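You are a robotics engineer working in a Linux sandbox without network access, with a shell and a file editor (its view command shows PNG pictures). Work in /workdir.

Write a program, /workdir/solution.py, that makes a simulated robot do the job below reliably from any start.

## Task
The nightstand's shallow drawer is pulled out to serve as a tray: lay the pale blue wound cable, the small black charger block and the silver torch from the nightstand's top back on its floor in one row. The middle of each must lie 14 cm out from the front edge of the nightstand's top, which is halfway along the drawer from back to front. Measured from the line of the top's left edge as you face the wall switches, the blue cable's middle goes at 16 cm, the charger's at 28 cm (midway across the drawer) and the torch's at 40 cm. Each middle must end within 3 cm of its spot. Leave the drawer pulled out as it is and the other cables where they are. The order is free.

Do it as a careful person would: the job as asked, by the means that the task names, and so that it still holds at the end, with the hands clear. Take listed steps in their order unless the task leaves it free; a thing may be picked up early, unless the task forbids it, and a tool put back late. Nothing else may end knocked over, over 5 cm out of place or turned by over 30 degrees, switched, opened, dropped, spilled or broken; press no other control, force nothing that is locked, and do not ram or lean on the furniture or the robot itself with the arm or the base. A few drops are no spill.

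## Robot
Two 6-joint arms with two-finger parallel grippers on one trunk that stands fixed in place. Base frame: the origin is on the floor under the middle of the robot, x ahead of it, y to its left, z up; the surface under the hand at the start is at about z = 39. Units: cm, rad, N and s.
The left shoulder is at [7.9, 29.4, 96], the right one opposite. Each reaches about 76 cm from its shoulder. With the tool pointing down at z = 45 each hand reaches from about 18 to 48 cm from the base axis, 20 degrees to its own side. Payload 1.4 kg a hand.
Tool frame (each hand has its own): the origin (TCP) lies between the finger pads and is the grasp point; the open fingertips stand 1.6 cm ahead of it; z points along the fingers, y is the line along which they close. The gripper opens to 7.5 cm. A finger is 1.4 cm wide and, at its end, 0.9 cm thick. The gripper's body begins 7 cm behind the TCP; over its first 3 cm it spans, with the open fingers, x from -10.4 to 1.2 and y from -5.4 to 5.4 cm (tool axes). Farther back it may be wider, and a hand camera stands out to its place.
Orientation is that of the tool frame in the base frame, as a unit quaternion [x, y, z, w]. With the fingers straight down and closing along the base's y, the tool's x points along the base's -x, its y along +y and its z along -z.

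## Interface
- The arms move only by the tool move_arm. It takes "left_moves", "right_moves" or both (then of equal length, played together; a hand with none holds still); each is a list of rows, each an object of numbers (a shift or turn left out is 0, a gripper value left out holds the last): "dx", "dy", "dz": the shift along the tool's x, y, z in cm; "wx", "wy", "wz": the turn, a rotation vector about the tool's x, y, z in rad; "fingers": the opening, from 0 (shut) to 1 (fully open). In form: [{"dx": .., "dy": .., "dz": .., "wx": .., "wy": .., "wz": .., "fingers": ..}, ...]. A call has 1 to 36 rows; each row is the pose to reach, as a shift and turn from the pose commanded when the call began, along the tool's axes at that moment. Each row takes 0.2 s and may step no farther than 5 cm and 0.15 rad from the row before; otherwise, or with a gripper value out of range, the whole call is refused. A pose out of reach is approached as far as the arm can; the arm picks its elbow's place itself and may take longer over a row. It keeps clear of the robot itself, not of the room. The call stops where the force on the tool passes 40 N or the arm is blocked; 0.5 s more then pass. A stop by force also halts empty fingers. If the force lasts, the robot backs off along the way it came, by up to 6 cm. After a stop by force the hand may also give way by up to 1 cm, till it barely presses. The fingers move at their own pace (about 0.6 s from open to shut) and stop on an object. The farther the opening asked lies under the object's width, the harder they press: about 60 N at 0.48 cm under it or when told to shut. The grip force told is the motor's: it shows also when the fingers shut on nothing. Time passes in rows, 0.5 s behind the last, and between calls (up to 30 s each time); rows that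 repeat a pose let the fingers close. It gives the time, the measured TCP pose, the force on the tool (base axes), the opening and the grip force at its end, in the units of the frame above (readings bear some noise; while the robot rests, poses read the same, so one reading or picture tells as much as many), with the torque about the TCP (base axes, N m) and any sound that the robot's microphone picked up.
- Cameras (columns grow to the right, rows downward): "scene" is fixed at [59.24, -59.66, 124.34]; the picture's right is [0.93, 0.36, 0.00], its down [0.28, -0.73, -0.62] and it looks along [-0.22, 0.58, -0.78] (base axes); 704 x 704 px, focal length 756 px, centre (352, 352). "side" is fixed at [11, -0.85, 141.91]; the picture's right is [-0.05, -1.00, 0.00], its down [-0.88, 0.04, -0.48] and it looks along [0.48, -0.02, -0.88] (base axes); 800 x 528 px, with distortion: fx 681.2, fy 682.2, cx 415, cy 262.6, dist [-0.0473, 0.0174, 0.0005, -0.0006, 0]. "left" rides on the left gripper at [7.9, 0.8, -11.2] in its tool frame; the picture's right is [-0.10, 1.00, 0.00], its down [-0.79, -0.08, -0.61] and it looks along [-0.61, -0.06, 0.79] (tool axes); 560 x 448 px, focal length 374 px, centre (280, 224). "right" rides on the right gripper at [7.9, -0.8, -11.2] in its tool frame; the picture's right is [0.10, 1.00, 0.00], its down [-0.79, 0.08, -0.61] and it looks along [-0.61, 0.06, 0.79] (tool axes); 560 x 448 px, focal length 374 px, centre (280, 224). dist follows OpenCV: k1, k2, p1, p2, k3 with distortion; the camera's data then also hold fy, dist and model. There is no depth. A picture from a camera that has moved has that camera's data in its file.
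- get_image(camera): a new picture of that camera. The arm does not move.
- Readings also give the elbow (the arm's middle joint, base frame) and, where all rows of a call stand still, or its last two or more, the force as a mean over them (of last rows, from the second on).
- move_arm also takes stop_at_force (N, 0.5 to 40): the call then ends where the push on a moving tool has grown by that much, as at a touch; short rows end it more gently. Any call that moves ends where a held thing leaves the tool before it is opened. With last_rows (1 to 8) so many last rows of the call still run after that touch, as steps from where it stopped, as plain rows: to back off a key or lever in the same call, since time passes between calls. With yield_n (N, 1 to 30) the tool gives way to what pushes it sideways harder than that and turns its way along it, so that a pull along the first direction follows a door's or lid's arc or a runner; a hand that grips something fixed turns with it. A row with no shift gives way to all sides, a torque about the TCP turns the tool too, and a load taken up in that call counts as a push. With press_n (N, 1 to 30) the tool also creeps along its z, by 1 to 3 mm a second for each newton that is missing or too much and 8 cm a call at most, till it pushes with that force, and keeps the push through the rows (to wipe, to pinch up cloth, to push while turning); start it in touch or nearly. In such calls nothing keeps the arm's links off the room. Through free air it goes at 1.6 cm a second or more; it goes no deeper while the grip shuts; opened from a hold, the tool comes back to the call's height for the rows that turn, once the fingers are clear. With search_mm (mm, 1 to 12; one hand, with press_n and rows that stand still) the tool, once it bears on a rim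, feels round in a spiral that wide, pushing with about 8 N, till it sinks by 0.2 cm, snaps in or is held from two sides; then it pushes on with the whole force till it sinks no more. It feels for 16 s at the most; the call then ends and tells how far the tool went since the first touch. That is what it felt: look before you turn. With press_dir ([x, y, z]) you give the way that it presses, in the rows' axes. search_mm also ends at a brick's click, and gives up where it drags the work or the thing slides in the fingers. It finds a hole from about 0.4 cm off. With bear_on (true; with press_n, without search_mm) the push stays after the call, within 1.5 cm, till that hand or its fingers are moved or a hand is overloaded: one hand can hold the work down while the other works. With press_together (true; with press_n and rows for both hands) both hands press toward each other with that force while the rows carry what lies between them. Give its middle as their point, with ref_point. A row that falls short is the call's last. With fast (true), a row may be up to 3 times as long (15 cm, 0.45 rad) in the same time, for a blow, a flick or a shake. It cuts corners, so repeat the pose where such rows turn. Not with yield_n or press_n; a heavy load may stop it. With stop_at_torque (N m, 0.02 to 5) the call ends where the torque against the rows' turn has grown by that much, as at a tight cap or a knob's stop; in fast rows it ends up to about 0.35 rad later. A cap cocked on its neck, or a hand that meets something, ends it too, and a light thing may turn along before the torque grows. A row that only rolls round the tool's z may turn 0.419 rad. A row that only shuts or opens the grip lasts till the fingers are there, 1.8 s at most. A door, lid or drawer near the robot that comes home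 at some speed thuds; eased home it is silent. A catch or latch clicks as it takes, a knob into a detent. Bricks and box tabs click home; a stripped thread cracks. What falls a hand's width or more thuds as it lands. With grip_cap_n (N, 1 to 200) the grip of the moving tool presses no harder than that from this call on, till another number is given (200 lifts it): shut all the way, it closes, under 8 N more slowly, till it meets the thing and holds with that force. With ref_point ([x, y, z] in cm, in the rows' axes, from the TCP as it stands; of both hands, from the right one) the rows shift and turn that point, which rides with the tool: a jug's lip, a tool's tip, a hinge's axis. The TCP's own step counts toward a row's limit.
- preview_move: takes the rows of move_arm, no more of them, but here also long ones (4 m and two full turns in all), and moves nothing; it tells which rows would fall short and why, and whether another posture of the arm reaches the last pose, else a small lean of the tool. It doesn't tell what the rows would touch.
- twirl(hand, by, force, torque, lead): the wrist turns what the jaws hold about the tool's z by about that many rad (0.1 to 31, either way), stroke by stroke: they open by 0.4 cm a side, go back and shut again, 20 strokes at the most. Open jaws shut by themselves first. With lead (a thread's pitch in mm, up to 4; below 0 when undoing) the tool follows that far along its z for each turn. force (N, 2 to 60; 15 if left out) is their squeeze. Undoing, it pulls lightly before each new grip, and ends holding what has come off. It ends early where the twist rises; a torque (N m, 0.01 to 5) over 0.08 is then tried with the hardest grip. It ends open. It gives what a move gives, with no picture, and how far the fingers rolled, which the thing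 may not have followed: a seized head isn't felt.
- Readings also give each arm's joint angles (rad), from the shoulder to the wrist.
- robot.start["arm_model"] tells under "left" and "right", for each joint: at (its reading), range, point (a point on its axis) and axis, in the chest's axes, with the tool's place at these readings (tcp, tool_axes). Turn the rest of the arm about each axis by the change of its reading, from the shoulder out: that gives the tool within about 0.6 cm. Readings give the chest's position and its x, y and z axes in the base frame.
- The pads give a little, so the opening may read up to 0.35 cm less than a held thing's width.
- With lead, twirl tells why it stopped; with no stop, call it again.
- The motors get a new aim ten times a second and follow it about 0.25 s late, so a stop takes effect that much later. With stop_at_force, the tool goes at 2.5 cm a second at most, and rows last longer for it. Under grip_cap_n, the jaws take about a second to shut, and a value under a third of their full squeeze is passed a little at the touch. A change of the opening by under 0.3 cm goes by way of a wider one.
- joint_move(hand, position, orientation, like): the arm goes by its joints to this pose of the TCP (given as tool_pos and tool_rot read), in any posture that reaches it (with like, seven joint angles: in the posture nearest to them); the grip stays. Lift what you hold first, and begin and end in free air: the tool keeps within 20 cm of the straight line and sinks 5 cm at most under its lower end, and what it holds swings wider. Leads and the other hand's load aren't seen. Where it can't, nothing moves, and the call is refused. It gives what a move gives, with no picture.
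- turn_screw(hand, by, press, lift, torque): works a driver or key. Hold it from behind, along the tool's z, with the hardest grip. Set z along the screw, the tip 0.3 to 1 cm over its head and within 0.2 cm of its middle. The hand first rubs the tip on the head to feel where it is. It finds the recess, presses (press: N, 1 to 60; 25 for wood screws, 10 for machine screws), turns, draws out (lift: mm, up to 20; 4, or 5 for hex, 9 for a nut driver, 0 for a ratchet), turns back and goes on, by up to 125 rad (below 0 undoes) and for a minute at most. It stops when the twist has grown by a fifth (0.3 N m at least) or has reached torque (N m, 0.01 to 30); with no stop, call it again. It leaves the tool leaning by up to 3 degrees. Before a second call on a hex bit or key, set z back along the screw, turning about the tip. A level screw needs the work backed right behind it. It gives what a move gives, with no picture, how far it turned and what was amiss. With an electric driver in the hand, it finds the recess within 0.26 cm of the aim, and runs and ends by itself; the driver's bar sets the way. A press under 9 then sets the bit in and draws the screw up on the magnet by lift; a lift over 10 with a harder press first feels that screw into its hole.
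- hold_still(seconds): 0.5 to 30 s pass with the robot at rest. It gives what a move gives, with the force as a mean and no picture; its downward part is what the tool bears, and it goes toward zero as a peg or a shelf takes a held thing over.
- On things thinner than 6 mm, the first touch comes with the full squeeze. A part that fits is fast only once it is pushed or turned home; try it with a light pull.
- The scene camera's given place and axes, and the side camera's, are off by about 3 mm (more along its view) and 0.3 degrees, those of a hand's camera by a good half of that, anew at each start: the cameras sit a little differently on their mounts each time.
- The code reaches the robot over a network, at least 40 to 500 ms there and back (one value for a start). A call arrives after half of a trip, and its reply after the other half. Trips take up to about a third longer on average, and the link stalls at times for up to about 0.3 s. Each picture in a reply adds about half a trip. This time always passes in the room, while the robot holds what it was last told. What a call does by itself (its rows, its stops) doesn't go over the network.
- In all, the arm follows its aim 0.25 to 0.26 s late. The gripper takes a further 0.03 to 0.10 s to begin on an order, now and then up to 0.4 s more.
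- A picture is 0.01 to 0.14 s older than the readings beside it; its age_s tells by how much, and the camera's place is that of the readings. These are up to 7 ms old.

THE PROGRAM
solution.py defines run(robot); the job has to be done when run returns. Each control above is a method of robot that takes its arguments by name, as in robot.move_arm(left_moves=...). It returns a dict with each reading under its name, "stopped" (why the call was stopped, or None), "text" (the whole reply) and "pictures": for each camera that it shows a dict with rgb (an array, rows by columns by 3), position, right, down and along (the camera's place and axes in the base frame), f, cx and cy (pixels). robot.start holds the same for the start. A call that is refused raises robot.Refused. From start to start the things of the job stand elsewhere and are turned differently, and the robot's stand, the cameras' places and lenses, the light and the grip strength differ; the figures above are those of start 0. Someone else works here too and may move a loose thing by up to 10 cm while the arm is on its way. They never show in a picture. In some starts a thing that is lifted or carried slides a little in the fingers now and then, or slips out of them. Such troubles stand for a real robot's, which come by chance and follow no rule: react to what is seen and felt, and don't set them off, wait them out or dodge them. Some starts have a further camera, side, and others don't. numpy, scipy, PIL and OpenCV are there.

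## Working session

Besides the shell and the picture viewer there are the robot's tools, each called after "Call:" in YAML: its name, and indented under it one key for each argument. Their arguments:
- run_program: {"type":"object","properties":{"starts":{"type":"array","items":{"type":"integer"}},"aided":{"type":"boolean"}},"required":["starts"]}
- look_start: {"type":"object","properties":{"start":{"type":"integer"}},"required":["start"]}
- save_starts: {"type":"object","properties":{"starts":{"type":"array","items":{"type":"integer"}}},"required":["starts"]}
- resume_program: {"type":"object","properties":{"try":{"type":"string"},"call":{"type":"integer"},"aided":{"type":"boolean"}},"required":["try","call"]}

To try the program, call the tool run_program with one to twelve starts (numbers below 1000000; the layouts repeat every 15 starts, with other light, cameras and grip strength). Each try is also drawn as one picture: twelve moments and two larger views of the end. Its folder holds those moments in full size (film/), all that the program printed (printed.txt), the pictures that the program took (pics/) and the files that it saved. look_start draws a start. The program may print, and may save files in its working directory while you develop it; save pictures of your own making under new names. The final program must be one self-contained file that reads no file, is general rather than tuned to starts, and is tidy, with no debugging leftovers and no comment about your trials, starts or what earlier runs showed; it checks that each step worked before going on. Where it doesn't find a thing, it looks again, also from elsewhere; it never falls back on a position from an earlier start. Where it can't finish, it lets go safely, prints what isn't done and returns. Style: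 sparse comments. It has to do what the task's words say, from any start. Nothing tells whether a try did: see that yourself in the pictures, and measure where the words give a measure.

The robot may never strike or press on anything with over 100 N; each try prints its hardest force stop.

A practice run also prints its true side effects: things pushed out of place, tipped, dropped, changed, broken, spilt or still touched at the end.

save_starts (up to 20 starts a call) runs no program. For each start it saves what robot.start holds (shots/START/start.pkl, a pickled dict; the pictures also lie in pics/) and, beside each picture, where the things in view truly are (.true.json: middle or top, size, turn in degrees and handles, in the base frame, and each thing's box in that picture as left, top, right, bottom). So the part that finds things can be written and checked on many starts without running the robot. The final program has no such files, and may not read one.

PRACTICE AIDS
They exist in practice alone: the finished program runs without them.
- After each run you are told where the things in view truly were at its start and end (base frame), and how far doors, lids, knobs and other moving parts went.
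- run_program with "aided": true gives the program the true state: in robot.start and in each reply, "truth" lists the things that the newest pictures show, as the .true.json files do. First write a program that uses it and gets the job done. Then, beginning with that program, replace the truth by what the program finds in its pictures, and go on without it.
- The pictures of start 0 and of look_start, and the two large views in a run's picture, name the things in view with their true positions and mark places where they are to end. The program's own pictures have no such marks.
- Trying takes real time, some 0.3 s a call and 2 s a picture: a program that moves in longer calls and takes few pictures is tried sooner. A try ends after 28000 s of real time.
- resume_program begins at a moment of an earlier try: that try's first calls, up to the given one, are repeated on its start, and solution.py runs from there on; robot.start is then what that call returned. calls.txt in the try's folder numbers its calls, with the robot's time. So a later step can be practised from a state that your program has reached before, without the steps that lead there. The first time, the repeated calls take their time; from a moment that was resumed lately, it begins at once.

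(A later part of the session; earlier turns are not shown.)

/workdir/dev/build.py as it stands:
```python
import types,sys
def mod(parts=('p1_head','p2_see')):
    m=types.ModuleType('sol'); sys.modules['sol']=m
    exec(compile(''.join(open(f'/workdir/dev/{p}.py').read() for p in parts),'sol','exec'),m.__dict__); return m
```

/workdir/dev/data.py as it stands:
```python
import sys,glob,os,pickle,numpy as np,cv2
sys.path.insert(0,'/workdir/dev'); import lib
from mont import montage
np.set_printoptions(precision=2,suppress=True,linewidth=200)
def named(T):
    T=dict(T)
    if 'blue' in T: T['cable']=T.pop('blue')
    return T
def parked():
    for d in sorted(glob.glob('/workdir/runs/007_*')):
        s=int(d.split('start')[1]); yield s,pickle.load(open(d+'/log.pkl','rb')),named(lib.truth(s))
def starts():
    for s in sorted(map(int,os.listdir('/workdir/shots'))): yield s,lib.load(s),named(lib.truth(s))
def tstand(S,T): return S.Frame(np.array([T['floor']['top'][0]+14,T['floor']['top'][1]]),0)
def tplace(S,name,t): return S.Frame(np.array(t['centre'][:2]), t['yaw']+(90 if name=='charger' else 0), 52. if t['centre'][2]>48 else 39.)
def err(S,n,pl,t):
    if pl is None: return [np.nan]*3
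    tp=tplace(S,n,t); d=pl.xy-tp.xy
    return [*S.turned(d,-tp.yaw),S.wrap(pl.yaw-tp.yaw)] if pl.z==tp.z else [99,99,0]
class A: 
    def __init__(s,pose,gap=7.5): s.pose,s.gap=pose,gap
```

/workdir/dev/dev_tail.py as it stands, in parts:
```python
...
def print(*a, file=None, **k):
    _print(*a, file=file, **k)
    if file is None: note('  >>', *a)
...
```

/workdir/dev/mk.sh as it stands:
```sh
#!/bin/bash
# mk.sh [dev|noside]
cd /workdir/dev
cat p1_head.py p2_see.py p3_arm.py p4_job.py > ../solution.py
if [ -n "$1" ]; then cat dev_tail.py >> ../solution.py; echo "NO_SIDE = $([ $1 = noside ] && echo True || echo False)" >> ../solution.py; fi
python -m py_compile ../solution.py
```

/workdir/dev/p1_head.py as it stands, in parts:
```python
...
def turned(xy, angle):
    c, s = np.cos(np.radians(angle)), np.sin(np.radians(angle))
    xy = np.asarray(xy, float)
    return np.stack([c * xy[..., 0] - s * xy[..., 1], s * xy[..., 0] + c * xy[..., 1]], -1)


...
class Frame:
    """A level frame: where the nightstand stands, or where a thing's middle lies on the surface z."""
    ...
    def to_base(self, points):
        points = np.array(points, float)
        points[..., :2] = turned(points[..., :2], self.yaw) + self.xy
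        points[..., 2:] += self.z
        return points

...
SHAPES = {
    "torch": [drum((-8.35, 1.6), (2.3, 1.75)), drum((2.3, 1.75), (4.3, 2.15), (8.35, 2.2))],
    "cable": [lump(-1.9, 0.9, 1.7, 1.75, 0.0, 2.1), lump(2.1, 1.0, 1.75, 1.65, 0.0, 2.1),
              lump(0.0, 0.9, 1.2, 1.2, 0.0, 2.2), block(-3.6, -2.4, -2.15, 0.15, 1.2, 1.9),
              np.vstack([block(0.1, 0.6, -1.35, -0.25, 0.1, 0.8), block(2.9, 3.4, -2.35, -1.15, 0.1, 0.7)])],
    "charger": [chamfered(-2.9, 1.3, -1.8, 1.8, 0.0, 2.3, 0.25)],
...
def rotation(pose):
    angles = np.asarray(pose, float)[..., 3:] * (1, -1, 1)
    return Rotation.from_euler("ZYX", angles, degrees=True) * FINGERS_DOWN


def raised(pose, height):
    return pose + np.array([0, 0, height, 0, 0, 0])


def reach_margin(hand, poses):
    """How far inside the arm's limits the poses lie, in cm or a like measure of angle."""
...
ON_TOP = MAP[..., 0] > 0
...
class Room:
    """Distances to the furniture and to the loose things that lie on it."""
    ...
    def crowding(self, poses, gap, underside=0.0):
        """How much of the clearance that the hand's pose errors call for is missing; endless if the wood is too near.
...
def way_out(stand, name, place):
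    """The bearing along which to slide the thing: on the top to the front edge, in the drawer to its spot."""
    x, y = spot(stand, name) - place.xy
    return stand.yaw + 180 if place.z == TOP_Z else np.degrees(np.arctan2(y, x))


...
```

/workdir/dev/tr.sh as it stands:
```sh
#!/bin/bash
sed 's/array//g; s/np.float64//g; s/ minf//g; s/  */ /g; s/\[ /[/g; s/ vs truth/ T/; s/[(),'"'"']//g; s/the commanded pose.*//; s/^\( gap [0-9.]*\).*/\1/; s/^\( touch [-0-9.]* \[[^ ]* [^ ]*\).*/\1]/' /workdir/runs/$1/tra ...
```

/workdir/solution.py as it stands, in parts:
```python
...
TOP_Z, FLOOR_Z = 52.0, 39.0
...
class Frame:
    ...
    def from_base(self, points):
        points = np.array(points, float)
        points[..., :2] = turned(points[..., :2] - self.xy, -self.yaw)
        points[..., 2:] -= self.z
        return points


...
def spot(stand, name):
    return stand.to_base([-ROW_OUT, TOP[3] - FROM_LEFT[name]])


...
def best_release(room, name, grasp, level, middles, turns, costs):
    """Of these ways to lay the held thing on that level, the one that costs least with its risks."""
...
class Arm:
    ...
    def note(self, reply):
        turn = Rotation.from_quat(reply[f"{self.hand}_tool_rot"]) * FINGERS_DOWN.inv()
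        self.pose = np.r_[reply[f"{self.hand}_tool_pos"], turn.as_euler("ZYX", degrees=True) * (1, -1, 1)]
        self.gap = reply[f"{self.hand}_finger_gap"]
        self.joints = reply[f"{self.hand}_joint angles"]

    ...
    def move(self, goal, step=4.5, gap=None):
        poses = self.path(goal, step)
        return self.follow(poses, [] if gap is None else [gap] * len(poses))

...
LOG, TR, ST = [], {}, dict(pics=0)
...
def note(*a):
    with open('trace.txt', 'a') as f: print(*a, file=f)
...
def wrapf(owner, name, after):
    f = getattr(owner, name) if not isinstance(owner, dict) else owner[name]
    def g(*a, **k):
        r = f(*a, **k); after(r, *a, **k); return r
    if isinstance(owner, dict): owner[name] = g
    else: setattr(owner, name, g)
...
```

Call:
run_program:
  starts: [61200,61201,61203,61204,61208,61210]
  aided: true

```text
start 61200: the program ran to its end; ended at 389 s after 232 calls; force stops 0; side effects: none; picture: runs/048_start61200/film.png
truly, at the start (base frame, cm): charger middle [51.7, 2.0, 53.1], turned -90.0 degrees; nightstand drawer top [33.0, -5.0, 39.0], turned -90.0 degrees; torch middle [64.0, -24.7, 54.2], turned 0.0 degrees; wound cable middle [53.5, 9.7, 52.9], turned -86.0 degrees; wound cable middle [55.4, -12.1, 53.4], turned -139.0 degrees; small plug middle [56.8, -4.6, 52.3], turned 123.0 degrees; wound cable middle [41.8, -22.9, 40.1], turned -90.0 degrees; wide plug middle [68.3, -18.2, 52.4], turned -171.0 degrees; nightstand drawer middle [35.0, -5.0, 41.9], slid to 30.0 (shut 0.0, open 30.0); handset middle [31.4, -62.7, 60.6], turned -90.0 degrees; telephone line middle [61.9, -52.9, 54.4]; nightstand drawer ring middle [15.8, -5.0, 43.5], turned to 0.0 degrees (shut 0.0, open 100.0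)
truly, at the end (base frame, cm): charger middle [32.2, -3.7, 40.1], turned 1.0 degrees; nightstand drawer top [33.0, -5.0, 39.0], turned -90.0 degrees; torch middle [32.9, -16.9, 41.2], turned 22.0 degrees; wound cable middle [32.5, 5.8, 39.9], turned -35.0 degrees; handset cord middle [7.2, -68.3, 55.9]; star key middle [27.3, -68.4, 58.5], slid to -0.0 (shut 0.0, open 0.2); zero key middle [27.3, -70.6, 58.5], slid to -0.0 (shut 0.0, open 0.2); hash key middle [27.3, -72.8, 58.5], slid to -0.0 (shut 0.0, open 0.2); handset middle [31.4, -62.7, 60.6], turned -90.0 degrees; seven key middle [29.7, -68.4, 58.5], slid to -0.0 (shut 0.0, open 0.2); eight key middle [29.7, -70.6, 58.5], slid to -0.0 (shut 0.0, open 0.2); nine key middle [29.7, -72.8, 58.5], slid to -0.0 (shut 0.0, open 0.2); four key middle [32.1, -68.4, 58.5], slid to -0.0 (shut 0.0, open 0.2); five key middle [32.1, -70.6, 58.5], slid to -0.0 (shut 0.0, open 0.2); telephone middle [31.5, -67.5, 57.1], turned -90.0 degrees; six key middle [32.1, -72.8, 58.5], slid to -0.0 (shut 0.0, open 0.2)
truly, parts that move: nightstand drawer slides from 0 (shut) to 300 (open) mm: 300 at the start, 300 to 300 on the way, 300 at the end; nightstand drawer ring turns from 0 (shut) to 100 (open) degrees: 0 at the start, 0 to 0 on the way, 0 at the end; star key slides from 0 (shut) to 2 (open) mm: -0 at the start, -0 to -0 on the way, -0 at the end; zero key slides from 0 (shut) to 2 (open) mm: -0 at the start, -0 to -0 on the way, -0 at the end; hash key slides from 0 (shut) to 2 (open) mm: -0 at the start, -0 to -0 on the way, -0 at the end; seven key slides from 0 (shut) to 2 (open) mm: -0 at the start, -0 to -0 on the way, -0 at the end; eight key slides from 0 (shut) to 2 (open) mm: -0 at the start, -0 to -0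 on the way, -0 at the end; nine key slides from 0 (shut) to 2 (open) mm: -0 at the start, -0 to -0 on the way, -0 at the end
Done: the torch lies 0.2 cm from its spot.
Done: the cable lies 1.4 cm from its spot.
Done: the charger lies 1.6 cm from its spot.

start 61201: the program ran to its end; ended at 666 s after 339 calls; force stops 0; side effects: charger was dropped, not set down; picture: runs/048_start61201/film.png
truly, at the start (base frame, cm): charger middle [51.7, 7.0, 53.1], turned -90.0 degrees; nightstand drawer top [33.0, 0.0, 39.0], turned -90.0 degrees; torch middle [63.4, -23.1, 54.2], turned 0.0 degrees; wound cable middle [50.1, 16.4, 52.9], turned 13.0 degrees; wound cable middle [55.4, -7.1, 53.4], turned -139.0 degrees; small plug middle [56.8, 0.4, 52.3], turned 123.0 degrees; wound cable middle [41.8, -17.9, 40.1], turned -90.0 degrees; nightstand drawer middle [35.0, 0.0, 41.9], slid to 30.0 (shut 0.0, open 30.0); wide plug middle [68.3, -13.2, 52.4], turned -171.0 degrees; nightstand drawer ring middle [15.8, 0.0, 43.5], turned to 0.0 degrees (shut 0.0, open 100.0)
truly, at the end (base frame, cm): charger middle [48.0, 5.2, 40.1], turned 5.0 degrees; nightstand drawer top [33.1, 0.0, 39.0], turned -90.0 degrees; torch middle [32.5, -11.6, 41.2], turned 25.0 degrees; wound cable middle [33.4, 11.1, 39.9], turned -120.0 degrees; handset cord middle [7.2, -63.3, 55.9]; star key middle [27.3, -63.4, 58.5], slid to -0.0 (shut 0.0, open 0.2); zero key middle [27.3, -65.6, 58.5], slid to -0.0 (shut 0.0, open 0.2); hash key middle [27.3, -67.8, 58.5], slid to -0.0 (shut 0.0, open 0.2); seven key middle [29.7, -63.4, 58.5], slid to -0.0 (shut 0.0, open 0.2); eight key middle [29.7, -65.6, 58.5], slid to -0.0 (shut 0.0, open 0.2); handset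 middle [31.4, -57.7, 60.6], turned -90.0 degrees; four key middle [32.1, -63.4, 58.5], slid to -0.0 (shut 0.0, open 0.2); telephone middle [31.5, -62.5, 57.1], turned -90.0 degrees; one key middle [34.5, -63.4, 58.5], slid to -0.0 (shut 0.0, open 0.2)
truly, parts that move: nightstand drawer slides from 0 (shut) to 300 (open) mm: 300 at the start, 299.4 to 300 on the way, 299.4 at the end; nightstand drawer ring turns from 0 (shut) to 100 (open) degrees: 0 at the start, 0 to 0 on the way, 0 at the end; star key slides from 0 (shut) to 2 (open) mm: -0 at the start, -0 to -0 on the way, -0 at the end; zero key slides from 0 (shut) to 2 (open) mm: -0 at the start, -0 to -0 on the way, -0 at the end; seven key slides from 0 (shut) to 2 (open) mm: -0 at the start, -0 to -0 on the way, -0 at the end; eight key slides from 0 (shut) to 2 (open) mm: -0 at the start, -0 to -0 on the way, -0 at the end; four key slides from 0 (shut) to 2 (open) mm: -0 at the start, -0 to -0 on the way, -0 at the end; one key slides from 0 (shut) to 2 (open) mm: -0 at the start, -0 to -0 on the way, -0 at the end
The fingers got no firm hold of the torch.
The right arm was stopped: stopped in row 4 (right hand): the held thing left the tool; the commanded pose is now the measured one
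The fingers got no firm hold of the torch.
The cable does not lie as the survey showed.
Done: the torch lies 0.6 cm from its spot.
Done: the cable lies 1.0 cm from its spot.
Not done: the charger lies 16.4 cm from its spot.

start 61203: the program ran to its end; ended at 420 s after 217 calls; force stops 0; side effects: hank was dropped, not set down; charger was dropped, not set down; picture: runs/048_start61203/film.png
truly, at the start (base frame, cm): charger middle [51.7, 7.0, 53.1], turned -90.0 degrees; nightstand drawer top [33.0, 0.0, 39.0], turned -90.0 degrees; torch middle [69.7, -25.2, 54.2], turned 0.0 degrees; wound cable middle [50.9, 16.3, 52.9], turned 28.0 degrees; wound cable middle [55.4, -7.1, 53.4], turned -139.0 degrees; small plug middle [56.8, 0.4, 52.3], turned 123.0 degrees; nightstand drawer middle [35.0, 0.0, 41.9], slid to 30.0 (shut 0.0, open 30.0); wound cable middle [41.8, -17.9, 40.1], turned -90.0 degrees; wide plug middle [68.3, -13.2, 52.4], turned -171.0 degrees
truly, at the end (base frame, cm): charger middle [47.5, -5.7, 40.8], turned -137.0 degrees; nightstand drawer top [33.0, 0.0, 39.0], turned -90.0 degrees; torch middle [32.7, -11.1, 41.2], turned 22.0 degrees; wound cable middle [47.7, 3.1, 39.9], turned 54.0 degrees; handset cord middle [7.2, -63.3, 55.9]; star key middle [27.3, -63.4, 58.5], slid to -0.0 (shut 0.0, open 0.2); zero key middle [27.3, -65.6, 58.5], slid to -0.0 (shut 0.0, open 0.2); hash key middle [27.3, -67.8, 58.5], slid to -0.0 (shut 0.0, open 0.2); seven key middle [29.7, -63.4, 58.5], slid to -0.0 (shut 0.0, open 0.2); eight key middle [29.7, -65.6, 58.5], slid to -0.0 (shut 0.0, open 0.2); handset middle [31.4, -57.7, 60.6], turned -90.0 degrees; nine key middle [29.7, -67.8, 58.5], slid to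 -0.0 (shut 0.0, open 0.2); four key middle [32.1, -63.4, 58.5], slid to -0.0 (shut 0.0, open 0.2); five key middle [32.1, -65.6, 58.5], slid to -0.0 (shut 0.0, open 0.2); six key middle [32.1, -67.8, 58.5], slid to -0.0 (shut 0.0, open 0.2); telephone middle [31.5, -62.5, 57.1], turned -90.0 degrees
truly, parts that move: nightstand drawer slides from 0 (shut) to 300 (open) mm: 300 at the start, 299.8 to 300 on the way, 299.8 at the end; star key slides from 0 (shut) to 2 (open) mm: -0 at the start, -0 to -0 on the way, -0 at the end; zero key slides from 0 (shut) to 2 (open) mm: -0 at the start, -0 to -0 on the way, -0 at the end; hash key slides from 0 (shut) to 2 (open) mm: -0 at the start, -0 to -0 on the way, -0 at the end; seven key slides from 0 (shut) to 2 (open) mm: -0 at the start, -0 to -0 on the way, -0 at the end; eight key slides from 0 (shut) to 2 (open) mm: -0 at the start, -0 to -0 on the way, -0 at the end; nine key slides from 0 (shut) to 2 (open) mm: -0 at the start, -0 to -0 on the way, -0 at the end; four key slides from 0 (shut) to 2 (open) mm: -0 at the start, -0 to -0 on the way, -0 at the end
Done: the torch lies 0.6 cm from its spot.
Not done: the cable lies 18.7 cm from its spot.
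Not done: the charger lies 16.2 cm from its spot.

start 61204: the program ran to its end; ended at 497 s after 296 calls; force stops 2, the hardest at 41 N; side effects: charger was dropped, not set down; picture: runs/048_start61204/film.png
truly, at the start (base frame, cm): charger middle [56.7, 7.0, 53.1], turned -90.0 degrees; nightstand drawer top [38.0, 0.0, 39.0], turned -90.0 degrees; torch middle [65.3, -18.3, 54.2], turned 0.0 degrees; wound cable middle [58.0, 19.9, 52.9], turned 103.0 degrees; wound cable middle [60.4, -7.1, 53.4], turned -139.0 degrees; small plug middle [61.8, 0.3, 52.3], turned 123.0 degrees; nightstand drawer middle [40.0, 0.0, 41.9], slid to 30.0 (shut 0.0, open 30.0); wound cable middle [46.8, -17.9, 40.1], turned -90.0 degrees; wide plug middle [73.3, -13.2, 52.4], turned -171.0 degrees
truly, at the end (base frame, cm): charger middle [53.4, 0.3, 40.8], turned 107.0 degrees; nightstand drawer top [38.0, 0.0, 39.0], turned -90.0 degrees; torch middle [38.9, -11.1, 41.2], turned 28.0 degrees; wound cable middle [37.0, 11.7, 39.9], turned -170.0 degrees; handset cord middle [12.2, -63.3, 55.9]; star key middle [32.3, -63.4, 58.5], slid to -0.0 (shut 0.0, open 0.2); zero key middle [32.3, -65.6, 58.5], slid to -0.0 (shut 0.0, open 0.2); hash key middle [32.3, -67.8, 58.5], slid to -0.0 (shut 0.0, open 0.2); seven key middle [34.7, -63.4, 58.5], slid to -0.0 (shut 0.0, open 0.2); handset middle [36.4, -57.7, 60.6], turned -90.0 degrees; eight key middle [34.7, -65.6, 58.5], slid to -0.0 (shut 0.0, open 0.2); nine key middle [34.7, -67.8, 58.5], slid to -0.0 (shut 0.0, open 0.2); four key middle [37.1, -63.4, 58.5], slid to -0.0 (shut 0.0, open 0.2); five key middle [37.1, -65.6, 58.5], slid to -0.0 (shut 0.0, open 0.2); six key middle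 [37.1, -67.8, 58.5], slid to -0.0 (shut 0.0, open 0.2); telephone middle [36.5, -62.5, 57.1], turned -90.0 degrees
truly, parts that move: nightstand drawer slides from 0 (shut) to 300 (open) mm: 300 at the start, 299.9 to 300 on the way, 300 at the end; star key slides from 0 (shut) to 2 (open) mm: -0 at the start, -0 to -0 on the way, -0 at the end; zero key slides from 0 (shut) to 2 (open) mm: -0 at the start, -0 to -0 on the way, -0 at the end; hash key slides from 0 (shut) to 2 (open) mm: -0 at the start, -0 to -0 on the way, -0 at the end; seven key slides from 0 (shut) to 2 (open) mm: -0 at the start, -0 to -0 on the way, -0 at the end; eight key slides from 0 (shut) to 2 (open) mm: -0 at the start, -0 to -0 on the way, -0 at the end; nine key slides from 0 (shut) to 2 (open) mm: -0 at the start, -0 to -0 on the way, -0 at the end; four key slides from 0 (shut) to 2 (open) mm: -0 at the start, -0 to -0 on the way, -0 at the end
The cable does not lie as the survey showed.
The right arm was stopped: stopped in row 8 (right hand): the force on the tool passed its limit at 41 N (the readings are from after the stop); the commanded pose is now the measured one
The right arm was stopped: stopped in row 8 (right hand): the force on the tool passed its limit at 41 N (the readings are from after the stop); the commanded pose is now the measured one
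Done: the torch lies 1.3 cm from its spot.
Done: the cable lies 1.7 cm from its spot.
Not done: the charger lies 21.8 cm from its spot.

start 61208: the program ran to its end; ended at 415 s after 250 calls; force stops 0; side effects: none; picture: runs/048_start61208/film.png
truly, at the start (base frame, cm): charger middle [51.7, 12.0, 53.1], turned -90.0 degrees; nightstand drawer top [33.0, 5.0, 39.0], turned -90.0 degrees; torch middle [64.1, -16.0, 54.2], turned 0.0 degrees; wound cable middle [53.4, 22.2, 52.9], turned 125.0 degrees; small plug middle [56.8, 5.4, 52.3], turned 123.0 degrees; wound cable middle [55.4, -2.1, 53.4], turned -139.0 degrees; nightstand drawer middle [35.0, 5.0, 41.9], slid to 30.0 (shut 0.0, open 30.0); wound cable middle [41.8, -12.9, 40.1], turned -90.0 degrees; wide plug middle [68.3, -8.2, 52.4], turned -171.0 degrees
truly, at the end (base frame, cm): charger middle [33.0, 4.6, 40.1], turned -5.0 degrees; nightstand drawer top [33.0, 5.0, 39.0], turned -90.0 degrees; torch middle [32.9, -6.4, 41.2], turned 29.0 degrees; wound cable middle [31.4, 17.3, 39.9], turned 82.0 degrees; handset cord middle [7.2, -58.3, 55.9]; handset middle [31.4, -52.7, 60.6], turned -90.0 degrees; telephone middle [31.5, -57.5, 57.1], turned -90.0 degrees
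truly, parts that move: nightstand drawer slides from 0 (shut) to 300 (open) mm: 300 at the start, 299.9 to 300 on the way, 299.9 at the end; night light switch turns from -4 (shut) to 4 (open) degrees: -4.5 at the start, -4.5 to -4.5 on the way, -4.5 at the end; window bed lamp switch turns from -4 (shut) to 4 (open) degrees: -4.5 at the start, -4.5 to -4.5 on the way, -4.5 at the end; wall bed lamp switch turns from -4 (shut) to 4 (open) degrees: -4.5 at the start, -4.5 to -4.5 on the way, -4.5 at the end; room light switch turns from -4 (shut) to 4 (open) degrees: 4.5 at the start, 4.5 to 4.5 on the way, 4.5 at the end; do not disturb switch turns from -4 (shut) to 4 (open) degrees: -4.5 at the start, -4.5 to -4.5 on the way, -4.5 at the end; please clean switch turns from -4 (shut) to 4 (open) degrees: -4.5 at the start, -4.5 to -4.5 on the way, -4.5 at the end; hall light switch turns from -4 (shut) to 4 (open) degrees: 4.5 at the start, 4.5 to 4.5 on the way, 4.5 at the end
The cable does not lie as the survey showed.
Done: the torch lies 0.5 cm from its spot.
Done: the cable lies 0.6 cm from its spot.
Done: the charger lies 0.3 cm from its spot.

start 61210: the program ran to its end; ended at 502 s after 280 calls; force stops 0; side effects: none; picture: runs/048_start61210/film.png
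truly, at the start (base frame, cm): charger middle [56.7, 7.0, 53.1], turned -90.0 degrees; nightstand drawer top [38.0, 0.1, 39.0], turned -90.0 degrees; torch middle [69.7, -26.1, 54.2], turned 0.0 degrees; wound cable middle [57.4, 19.6, 52.9], turned -10.0 degrees; wound cable middle [60.4, -7.1, 53.4], turned -139.0 degrees; small plug middle [61.8, 0.4, 52.3], turned 123.0 degrees; wound cable middle [46.8, -17.9, 40.1], turned -90.0 degrees; nightstand drawer middle [40.0, 0.1, 41.9], slid to 30.0 (shut 0.0, open 30.0); wide plug middle [73.3, -13.2, 52.4], turned -171.0 degrees; handset middle [36.4, -57.7, 60.6], turned -90.0 degrees
truly, at the end (base frame, cm): charger middle [38.4, 0.1, 40.1], turned -155.0 degrees; nightstand drawer top [38.0, 0.1, 39.0], turned -90.0 degrees; torch middle [39.1, -11.1, 41.2], turned 31.0 degrees; wound cable middle [37.8, 13.3, 39.9], turned 61.0 degrees; handset cord middle [12.2, -63.3, 55.9]; star key middle [32.3, -63.4, 58.5], slid to -0.0 (shut 0.0, open 0.2); zero key middle [32.3, -65.6, 58.5], slid to -0.0 (shut 0.0, open 0.2); hash key middle [32.3, -67.8, 58.5], slid to -0.0 (shut 0.0, open 0.2); seven key middle [34.7, -63.4, 58.5], slid to -0.0 (shut 0.0, open 0.2); eight key middle [34.7, -65.6, 58.5], slid to -0.0 (shut 0.0, open 0.2); handset middle [36.4, -57.7, 60.6], turned -90.0 degrees; nine key middle [34.7, -67.8, 58.5], slid to -0.0 (shut 0.0, open 0.2); four key middle [37.1, -63.4, 58.5], slid to -0.0 (shut 0.0, open 0.2); five key middle [37.1, -65.6, 58.5], slid to -0.0 (shut 0.0, open 0.2); six key middle [37.1, -67.8, 58.5], slid to -0.0 (shut 0.0, open 0.2)
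truly, parts that move: nightstand drawer slides from 0 (shut) to 300 (open) mm: 300 at the start, 299.9 to 300 on the way, 300 at the end; star key slides from 0 (shut) to 2 (open) mm: -0 at the start, -0 to -0 on the way, -0 at the end; zero key slides from 0 (shut) to 2 (open) mm: -0 at the start, -0 to -0 on the way, -0 at the end; hash key slides from 0 (shut) to 2 (open) mm: -0 at the start, -0 to -0 on the way, -0 at the end; seven key slides from 0 (shut) to 2 (open) mm: -0 at the start, -0 to -0 on the way, -0 at the end; eight key slides from 0 (shut) to 2 (open) mm: -0 at the start, -0 to -0 on the way, -0 at the end; nine key slides from 0 (shut) to 2 (open) mm: -0 at the start, -0 to -0 on the way, -0 at the end; four key slides from 0 (shut) to 2 (open) mm: -0 at the start, -0 to -0 on the way, -0 at the end
The cable does not lie as the survey showed.
Done: the torch lies 1.4 cm from its spot.
Done: the cable lies 0.6 cm from its spot.
Done: the charger lies 0.4 cm from its spot.
```

```bash
cd /workdir/dev; for r in 61201 61203 61204; do echo == $r; ./tr.sh 048_start$r | sed -n '/DROP/,$p' | cut -c1-260; done
```

```text
== 61201
 DROP cable at -1.2
#26 survey torch [32.4 -11.5]26 m0.6 e0.1/1 cable [37.8 7.9]-169 m6.6 e0.2/-1 charg [51.8 7.3]-1 e0.3/-1 D [33.0 0.0 39.0]
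 LANDED cable [-8.8 7.7 39.9] -168.0 10 [38.3 41.5]
 plan cable l [37.2 7.5 41.3 1.7 24.  -4. ] 7.5 [32.7 11.2 41.3 51.7] 3
 plan charger l [50.3 7.3 54.  -0.8 16.  0. ] 6.8 [31.7 1.  41.  -40.8] 1 #27 sight [0.9 -2. ] 0 0.2 T [0.9 -1.8] 0; #28 sight [-0.2 -0.1] 1 0.2 T [0.7 -1.9] 1; touch 0.2 [0.1 -0.1]; gap 3.44; carry 3.44 z 57; carry 3.44 z 60; carry 3.44 z 60; gap 5.98;
 DROP charger at -2.2
#30 survey torch [32.4 -11.5]26 m0.6 e0.1/1 cable [37.8 8. ]-169 m6.5 e0.2/-2 charg None D [33.0 0.0 39.0]
 LANDED charger [1.2 5.2 40.1] 5.0 90 [39.0 41.3]
 plan cable l [37.2 7.6 41.3 1.6 24.  -4. ] 7.5 [32.7 11.2 41.3 51.6] 3 #31 sight [0.7 -2.6] 1 0.4 T [0.6 -2.4] -2; #32 sight [-0.3 -0.2] -1 0.1 T [0.3 -2.6] -3;
 >> The cable does not lie as the survey showed.
#34 survey torch [32.5 -11.4]26 m0.6 e0.2/1 cable [37.8 7.9]-169 m6.5 e0.2/-2 charg None D [33.0 0.0 39.0]
 plan cable l [37.1 7.6 41.3 2.4 24.  -4. ] 7.5 [32.7 11.2 41.3 52.4] 3 #35 sight [0.8 -2.6] -2 0.2 T [0.7 -2.5] -3; #36 sight [-0.5 -0.2] 0 0.1 T [0.2 -2.6] -3; touch 0.28 [0.1 -0.1]; gap 2.57; carry 2.57 z 44; carry 2.57 z 60; carry 2.56 z 61; carry 2.56 z 4
#38 survey torch [32.2 -11.5]25 m0.7 e0.3/-0 cable [33.3 11.2]-121 m1.0 e0.2/-1 charg None D [33.1 0.0 39.0]
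#44 surveyT torch [32.4 -11.3]24 m0.7 e0.3/-1 cable [33.3 11.2]-121 m1.0 e0.2/-1 charg [48.3 5.5]-82 m16.4 e0.4/-177 D [33.1 0.0 39.0]
 plan charger None
#50 surveyT torch [32.4 -11.4]25 m0.7 e0.2/-0 cable [33.3 11.3]-122 m0.9 e0.2/-2 charg [48.2 5.3]-82 m16.3 e0.3/-177 D [33.1 0.0 39.0]
 plan charger None
#56 surveyT torch [32.5 -11.3]24 m0.7 e0.3/-1 cable [33.4 11.3]-122 m1.0 e0.2/-2 charg [48.3 5.5]-84 m16.4 e0.4/-179 D [33.1 0.0 39.0]
 plan charger None
#62 surveyT torch [32.5 -11.4]24 m0.6 e0.2/-1 cable [33.3 11.2]-123 m1.0 e0.1/-3 charg [48.3 5.4]-82 m16.4 e0.3/-177 D [33.1 0.0 39.0]
 >> Done: the torch lies 0.6 cm from its spot.
 >> Done: the cable lies 1.0 cm from its spot.
 >> Not done: the charger lies 16.4 cm from its spot.

== 61203
 DROP cable at -1.6
#14 survey torch [32.6 -10.7]22 m0.6 e0.4/-0 cable None charg [51.9 7.5]1 e0.6/1 D [33.0 0.0 39.0]
 LANDED cable [-1.7 3.1 39.9] 43.0 176 [38.6 41.2]
 plan charger l [50.4 7.5 54.  0.8 16.  0. ] 6.8 [32.2 2.  41.  -49.2] 1 #15 sight [-0.4 -1. ] 0 -0.2 T [-0.2 -0.4] 0; #16 sight [0. 0.] 0 -0.3 T [-0.2 -0.4] 0; touch -0.17 [0.2 -0.1]; gap 3.47; carry 3.47 z 56; carry 3.47 z 60; carry 3.47 z 60; gap 5.96;
 DROP charger at -2.8
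#18 survey torch [31.6 -11.2]22 m1.4 e1.1/-0 cable None charg None D [33.0 0.0 39.0]
 LANDED charger [0.4 -6.5 40.8] -137.0 90 [39.0 42.6]
#24 surveyT torch [32.8 -10.4]23 m0.8 e0.7/1 cable [49.2 3.2]77 m18.7 e1.5/23 charg [48.2 -5. ]-23 m16.2 e1.0/24 D [33.0 0.0 39.0]
 plan cable None
 plan charger None
#30 surveyT torch [32.7 -10.5]23 m0.6 e0.6/1 cable [49.2 3.2]76 m18.7 e1.5/22 charg [48.2 -5.3]-29 m16.3 e0.8/18 D [33.0 0.0 39.0]
 plan cable None
 plan charger None
#36 surveyT torch [32.7 -10.3]21 m0.8 e0.8/-1 cable [49.3 3.3]78 m18.7 e1.6/24 charg [48.1 -5. ]-25 m16.1 e0.9/22 D [33.0 0.0 39.0]
 plan cable None
 plan charger None
#42 surveyT torch [32.8 -10.5]23 m0.6 e0.6/1 cable [49.1 3.1]75 m18.7 e1.4/21 charg [48.2 -5.1]-25 m16.2 e0.9/22 D [33.0 0.0 39.0]
 >> Done: the torch lies 0.6 cm from its spot.
 >> Not done: the cable lies 18.7 cm from its spot.
 >> Not done: the charger lies 16.2 cm from its spot.

== 61204
 DROP charger at -1.8
#14 survey torch [39. -11.2]29 m1.1 e0.2/1 cable [58.1 19.7]102 e0.2/-1 charg None D [38.0 0.0 39.0]
 LANDED charger [1.2 0.2 40.8] -75.0 90 [39.0 42.6]
 plan cable l [57.3 18.8 54.3 -42.1 24.  -4. ] 7.5 [38.4 11.6 41.3 -32.1] 10 #15 sight [-0.5 -0.2] 0 0.1 T [-0.3 -0.2] -1; #16 sight [0.6 -0.1] -1 -0.6 T [0.3 -0.3] -2; touch -0.48 [0.2 -0.]; gap 3.08; carry 3.08 z 56; carry 3.08 z 60; carry 3.08 z 60; gap 6.0
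 DROP cable at -1.8
#18 survey torch [39.2 -11. ]29 m1.3 e0.3/1 cable [32.7 16.3]-152 m6.9 e1.3/19 charg None D [38.0 0.0 39.0]
 LANDED cable [-19.3 14.8 39.9] -171.0 176 [38.6 41.2]
 plan cable l [32.4 15.8 41.2 0.5 -4.  -4. ] 7.5 [37.1 12.4 41.2 10.5] 12 #19 sight None T None;
 >> The cable does not lie as the survey showed.
#21 survey torch [38.9 -11.2]29 m1.0 e0.1/1 cable [32.7 16.2]-153 m6.9 e1.3/18 charg None D [38.0 0.0 39.0]
 plan cable l [32.4 15.8 41.2 -0.1 -4.  -4. ] 7.5 [37.2 12.3 41.2 19.9] 12 #22 sight [0.  -0.3] 7 -0.4 T [-0.2 0.9] 25; #23 sight [-0.3 -0.1] -1 -0.3 T [-0.5 0.9] 24; touch -0.3 [0.3 -0.2]; gap 3.52; carry 3.52 z 44; carry 3.52 z 47; carry 3.52 z 47; touch -0.
#25 survey torch [39. -11.1]28 m1.1 e0.1/0 cable [36.7 12.9]-151 m1.7 e1.2/19 charg None D [38.0 0.0 39.0]
#31 surveyT torch [39.2 -10.9]27 m1.4 e0.3/-1 cable [36.6 12.9]-152 m1.8 e1.3/18 charg [54.3 0.1]129 m16.1 e0.9/-68 D [38.0 0.0 39.0]
 plan charger None
#37 surveyT torch [39.2 -11. ]28 m1.3 e0.3/-0 cable [36.6 12.9]-150 m1.8 e1.3/20 charg [46.9 -19.8]91 m21.8 e21.2/-106 D [38.0 0.0 39.0]
 plan charger r [46.9 -21.  41.4 90.6 0.  -8. ] 6.8 [39.2 -0.4 41.4 150.6] 21
 >> The right arm was stopped: stopped in row 8 right hand: the force on the tool passed its limit at 41 N the readings are from after the stop; 
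#43 surveyT torch [39.2 -11. ]27 m1.4 e0.3/-1 cable [36.7 12.9]-150 m1.7 e1.3/20 charg [54.2 0.2]128 m16.0 e0.8/-69 D [38.0 0.0 39.0]
 plan charger None
#49 surveyT torch [39.2 -11. ]27 m1.4 e0.4/-1 cable [36.7 13. ]-149 m1.8 e1.3/21 charg [46.9 -19.8]90 m21.8 e21.2/-107 D [38.0 0.0 39.0]
 plan charger r [47.  -20.9 41.5 100.  -4.  -8. ] 7.3 [39.2 -0.4 41.5 150. ] 20
 >> The right arm was stopped: stopped in row 8 right hand: the force on the tool passed its limit at 41 N the readings are from after the stop; 
#55 surveyT torch [39.2 -10.9]28 m1.3 e0.3/-0 cable [36.8 12.9]-151 m1.7 e1.3/19 charg [46.9 -19.8]90 m21.8 e21.2/-107 D [38.0 0.0 39.0]
 >> Done: the torch lies 1.3 cm from its spot.
 >> Done: the cable lies 1.7 cm from its spot.
 >> Not done: the charger lies 21.8 cm from its spot.
```

```bash
cd /workdir/dev; cat tplan.py; grep -n "force\|stop" /workdir/runs/048_start61204/calls.txt | head; sed -n 1,3p /workdir/runs/048_start61204/calls.txt | cut -c1-300
```

```text
from data import *
import build,time,cv2,sys; S=build.mod(); 
def footprint(stand, name, place):
    mask = np.zeros(S.ON_TOP.shape, np.uint8)
    for part in S.SHAPES[name]:
        i, j = S.cells(stand.from_base(place.to_base(part)))
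        cv2.fillConvexPoly(mask, cv2.convexHull(np.c_[j, i].astype(np.int32)), 1)
    return cv2.dilate(mask,np.ones((3,3),np.uint8)) > 0
def scene(i):
    T=named(lib.truth(i)); stand=tstand(S,T)
    other=np.zeros(S.ON_TOP.shape,bool)
    T['dark']=dict(centre=[*stand.to_base([-5.2,-17.9]),40.1],size=[10.2,3.5,2.2],yaw=-90)
    for n in ('white','dark','small plug','wide plug'):
        if n in T:
            t=T[n]; S.SHAPES['_']=[S.lump(0,0,t['size'][0]/2,t['size'][1]/2,0,1)]; other|=footprint(stand,'_',tplace(S,n,t)); del S.SHAPES['_']
    return stand,other,{n:tplace(S,n,T[n]) for n in S.SHAPES}
def solve(stand,other,P,name,out):
    for k in range(4):
        place=P[name]; m=other.copy()
        for n in P:
            if n!=name: m|=footprint(stand,n,P[n])
        room=S.Room(stand,m); p=S.plan(room,name,place,[])
        if p is None: out.append(f'{name[:5]} NO PLAN'); return False
        g,rel=p.grasp,p.release; turn=S.wrap(rel[3]-g.pose[3]); xy=rel[:2]-S.turned(g.pose[:2]-g.held.xy,turn)
        P[name]=S.Frame(xy,g.held.yaw+turn,52. if rel[2]>50 else 39.); off=xy-S.spot(stand,name)
        out.append(f"{'DRAG ' if g.gap==0 else ''}{name[:3]} {g.hand[0]} h{g.pose[3]:.0f} t{g.pose[4]:.0f} l{g.pose[5]:.0f} sq{g.held.yaw-place.yaw:.0f} g{g.gap:.1f} c{g.cost:.0f}+{p.cost-g.cost:.0f} m{S.reach_margin(g.hand,rel[None])[0]:.1f} y{S.wrap(P[name].yaw):.0f}"+(f" off{off.round()}" if np.linalg.norm(off)>1.2 else ''))
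        if np.linalg.norm(off)<1.2: return True
    return False
if __name__=='__main__':
  for i in range(15):
    stand,other,P=scene(i); out=[]
    for name in ('torch','charger','cable'): solve(stand,other,P,name,out)
    print(i,stand.xy,' | '.join(out))
1 1.6 s move_arm
2 3.8 s joint_move
3 5.4 s move_arm
```

View /workdir/runs/048_start61204/film.png

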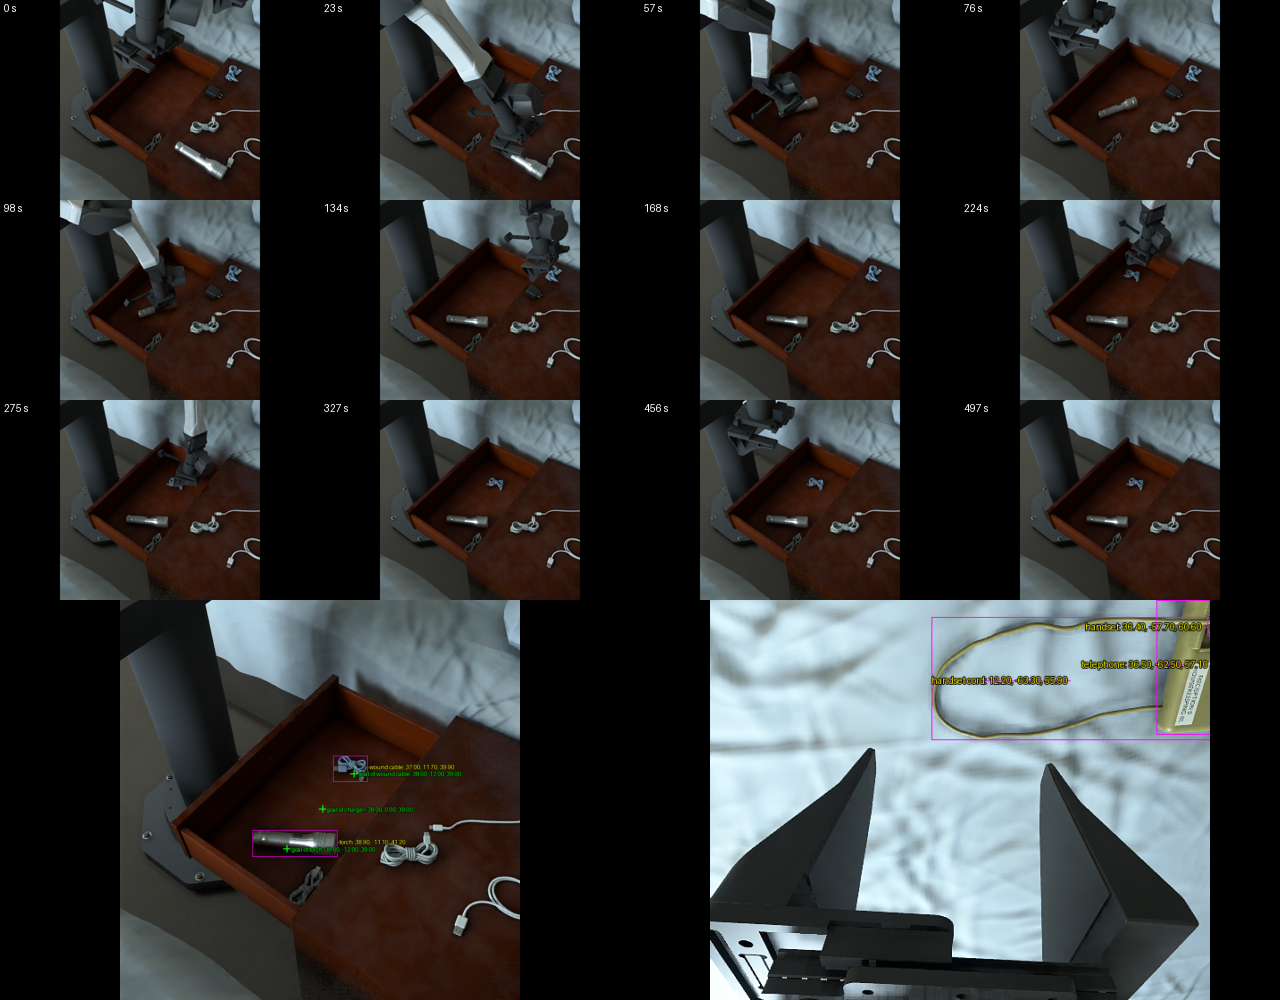

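```bash
cd /workdir/dev; cat build.py t_surv.py replay.py; cat > t_drag.py <<'EOF'
from tplan import *
import itertools
def probe(sx, name, xy, yaw):
    stand=S.Frame(np.array([sx,0.]),0.)
    place=S.Frame(stand.to_base(xy),yaw,39.)
    room=S.Room(stand,np.zeros(S.ON_TOP.shape,bool))
    slants = np.array(list(itertools.product(range(-180, 180, 15), range(-16, 65, 8), range(-64, 65, 8))), float)
    out=[]
    for part,hand in itertools.product(S.SHAPES[name][:3], S.HANDS):
        way = S.turned((1.0, 0.0), S.way_out(room.stand, name, place))
        tip = place.to_base([*part[:, :2].mean(0), part[:, 2].max()]) - np.r_[0.7 * way, 0]
        poses = np.c_[np.tile(tip, (len(slants), 1)), slants]
        poses[:, :3] -= S.rotation(poses).apply([0, 0, 1.3]) - (0, 0, 0.4)
        slide = np.r_[S.DRAG_LENGTH * way, 0, 0, 0, 0]
        m=[S.reach_margin(hand, S.raised(poses + share * slide, height)) for share, height in ((0, -S.DRAG_PRESS), (1, -S.DRAG_PRESS), (1, S.HOVER))]
        c=[room.crowding(S.raised(poses + slide, -S.DRAG_PRESS), 0), room.crowding(poses, 0, S.SIDE_Z),room.crowding(S.raised(poses, S.CLOSE), 0, S.SIDE_Z)]
        ok=np.max(c,0)<1.3
        mm=np.min(m,0)
        if ok.any():
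            i=np.argmax(np.where(ok,mm,-99)); print(' ',hand,'free',ok.sum(),'best margin',np.round([k[i] for k in m],1),poses[i].round())
        r=mm>0
        if r.any(): print('   reach',r.sum(),[round(float(np.min(k[r])),2) for k in c])
np.set_printoptions(suppress=True)
for a in [(47,'charger',(1.2,5.2),95),(47,'cable',(0.7,3.1),54),(52,'charger',(1.4,0.3),-163),(52,'charger',(-1,0.3),-163)]:
    print(a); probe(*a)
EOF
python t_drag.py
```

```text
import types,sys
def mod(parts=('p1_head','p2_see')):
    m=types.ModuleType('sol'); sys.modules['sol']=m
    exec(compile(''.join(open(f'/workdir/dev/{p}.py').read() for p in parts),'sol','exec'),m.__dict__); return m
from data import *
import build
from multiprocessing import Pool
MODS={'old':build.mod(('old/v3/p1_head','old/v3/p2_see')),'new':build.mod()}
def surveys(L):
    k=0
    while k<len(L):
        if L[k]['cam']=='scene':
            g=[L[k]]; k+=1
            while k<len(L) and L[k]['cam']!='scene' and 'name' not in L[k]: g.append(L[k]); k+=1
            yield g
        else: k+=1
def one(f):
    L=pickle.load(open(f,'rb')); out=[]; last=None
    for k,g in enumerate(surveys(L)):
        T=g[-1]['truth']; key=(len(g),str([T.get(n,{}).get('centre') for n in ('torch','cable','charger')]))
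        if key==last or 'floor' not in T: continue
        last=key
        sets=[g]+([[e for e in g if e['cam']!='side']] if len(g)>4 and g[1]['cam']=='side' else [])
        for gg in sets:
          for tag,S in MODS.items():
            st=tstand(S,T)
            fx=[S.View(e['pic']).align(st) for e in gg if e['cam'] not in S.HANDS]; marks=S.landmarks(fx,st)
            V=fx+[S.View(e['pic'],A(e['poses'][e['cam']],e['gaps'][e['cam']])).align(st,marks) for e in gg if e['cam'] in S.HANDS]
            for n,l in S.LEAST_MATCH.items():
                if n in T:
                    p=S.find_thing(V,st,n,l-.1*(len(V)>2))
                    out.append((f.split('/')[-2],k,len(V),n,tag,np.array(err(S,n,p,T[n])),st.from_base(T[n]['centre'])))
    return out
if __name__=='__main__':
    fs=sorted(sum([glob.glob(f'/workdir/runs/{p}*/log.pkl') for p in sys.argv[1:]],[]))
    with Pool(2) as P: R=sum(P.map(one,fs,1),[])
    D={}
    for r in R: D.setdefault(r[:4],{})[r[4]]=r[5]; D[r[:4]]['at']=r[6]
    kind=lambda e:'none' if np.isnan(e[0]) else 'wrong' if np.hypot(*e[:2])>1.6 else 'turned' if abs(e[2])>25 else 'ok'
    from collections import Counter
    for tag in MODS:
        print(tag,sorted(Counter((k[3],kind(d[tag])) for k,d in D.items()).items()))
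        print('  torch rms',np.sqrt(np.mean([d[tag]**2 for k,d in D.items() if k[3]=='torch' and kind(d[tag])=='ok'],0)))
    for k,d in D.items():
        if kind(d['new'])!='ok' and (k[2]>2 or kind(d['new'])!='none' or kind(d['old'])=='ok'): print(k,d['at'],d['old'],d['new'])
import sys, json, glob, numpy as np, cv2
sys.path.insert(0,'/workdir')
import solution as S
from PIL import Image
from types import SimpleNamespace as NS
from scipy.spatial.transform import Rotation as R
def pic(run,n):
    p=json.load(open(f'/workdir/runs/{run}/pics/{n}.json')); p['rgb']=np.array(Image.open(f'/workdir/runs/{run}/pics/{n}.png').convert('RGB')); return p
def handpose(p,hand):
    s=1 if hand=='left' else -1
    A=np.array([[-.1*s,1,0],[-.79,-.08*s,-.61],[-.61,-.06*s,.79]]); B=np.array([p[k] for k in('right','down','along')])
    rot=R.align_vectors(B,A)[0]; pos=np.array(p['position'])-rot.apply([7.9,.8*s,-11.2])
    return np.r_[pos,(rot*S.FINGERS_DOWN.inv()).as_euler('ZYX',degrees=True)*(1,-1,1)]
def view(run,n,gap=7.5):
    p=pic(run,n); cam=n.split('_')[1]
    return S.View(p, NS(pose=handpose(p,cam),gap=gap) if cam in S.HANDS else None)
def survey(run,names,stand=None):
    vs=[view(run,n) for n in names]; stand=stand or S.find_stand(vs,[]); [v.align(stand) for v in vs]
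    return stand,vs,{n:S.find_thing(vs,stand,n,.6) for n in S.FROM_LEFT}
(47, 'charger', (1.2, 5.2), 95)
  left free 12 best margin [-2.7 -1.9  0.2] [ 48.   5.  42.  90.   8. -56.]
   reach 165 [0.0, inf, inf]
  right free 12 best margin [-5.7 -4.5 -0.9] [ 48.   5.  42. -90.   8.  56.]
(47, 'cable', (0.7, 3.1), 54)
  left free 155 best margin [0.2 1.1 2.6] [ 46.   2.  42.  75.  16. -40.]
   reach 179 [0.0, 0.64, 0.0]
  right free 155 best margin [-1.2 -1.3  0.1] [ 46.   1.  43. 165. -16. -16.]
   reach 14 [0.0, inf, 0.95]
  left free 20 best margin [-1.9 -1.5 -0.2] [ 48.   5.  42.  90.  -8. -48.]
   reach 166 [0.0, inf, inf]
  right free 20 best margin [-5.8 -5.8 -3.1] [ 48.   5.  42. -90.  -8.  48.]
  left free 75 best margin [-0.1 -0.3 -0.3] [ 47.   3.  43.  90.  16. -40.]
   reach 185 [0.0, inf, inf]
  right free 75 best margin [-2.5 -2.8  2.4] [ 47.   3.  42.  90.  40. -40.]
(52, 'charger', (1.4, 0.3), -163)
(52, 'charger', (-1, 0.3), -163)
  left free 94 best margin [-3.4 -2.4 -0.7] [ 52.   0.  43.  90.  24. -40.]
  right free 94 best margin [-3.6 -1.  -0.9] [ 52.   1.  43. -90.  16.  40.]
```

```bash
cd /workdir/dev; cat > exp9_tail.py <<'EOF'


# practice harness: first lays each thing near the top's edge and forbids grips there
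_into, _grasps = into_drawer, grasps
def into_drawer(room, name, grasp):
    if grasp.held.z != TOP_Z or name not in NAMES:
        return _into(room, name, grasp)
    options = np.array(list(itertools.product(np.arange(2, 13, 0.5), (0, 2, -2, 4, -4), range(-180, 180, 10))), float)
    costs = 100 - 8 * options[:, 0] + abs(options[:, 1])
    c, r = best_release(room, name, grasp, FLOOR_Z, spot(room.stand, name) + options[:, :2], options[:, 2], costs)
    return (c if r is None else 1.0), r
def grasps(room, name, place, failed):
    if name in NAMES and place.z == FLOOR_Z and not DRAGGED.get(name): return []
    return _grasps(room, name, place, failed)
DRAGGED = {}
def a_drag2(r, self, move): DRAGGED[move.name] = r
wrapf(Job, 'drag', a_drag2)
def a_report(r, self, thorough):
    note('  AT', {n: (self.stand.from_base(TR[n]['centre']), TR[n]['yaw']) for n in NAMES if n in TR})
wrapf(Job, 'survey', a_report)
EOF
cat > mkdrag.sh <<'EOF'
#!/bin/bash
cd /workdir/dev; ./mk.sh dev; echo "NAMES = $1" >> ../solution.py; cat exp9_tail.py >> ../solution.py; python -m py_compile ../solution.py
EOF
chmod +x mkdrag.sh; ./mkdrag.sh '("cable","charger","torch")'; echo ok
```

```text
ok
```

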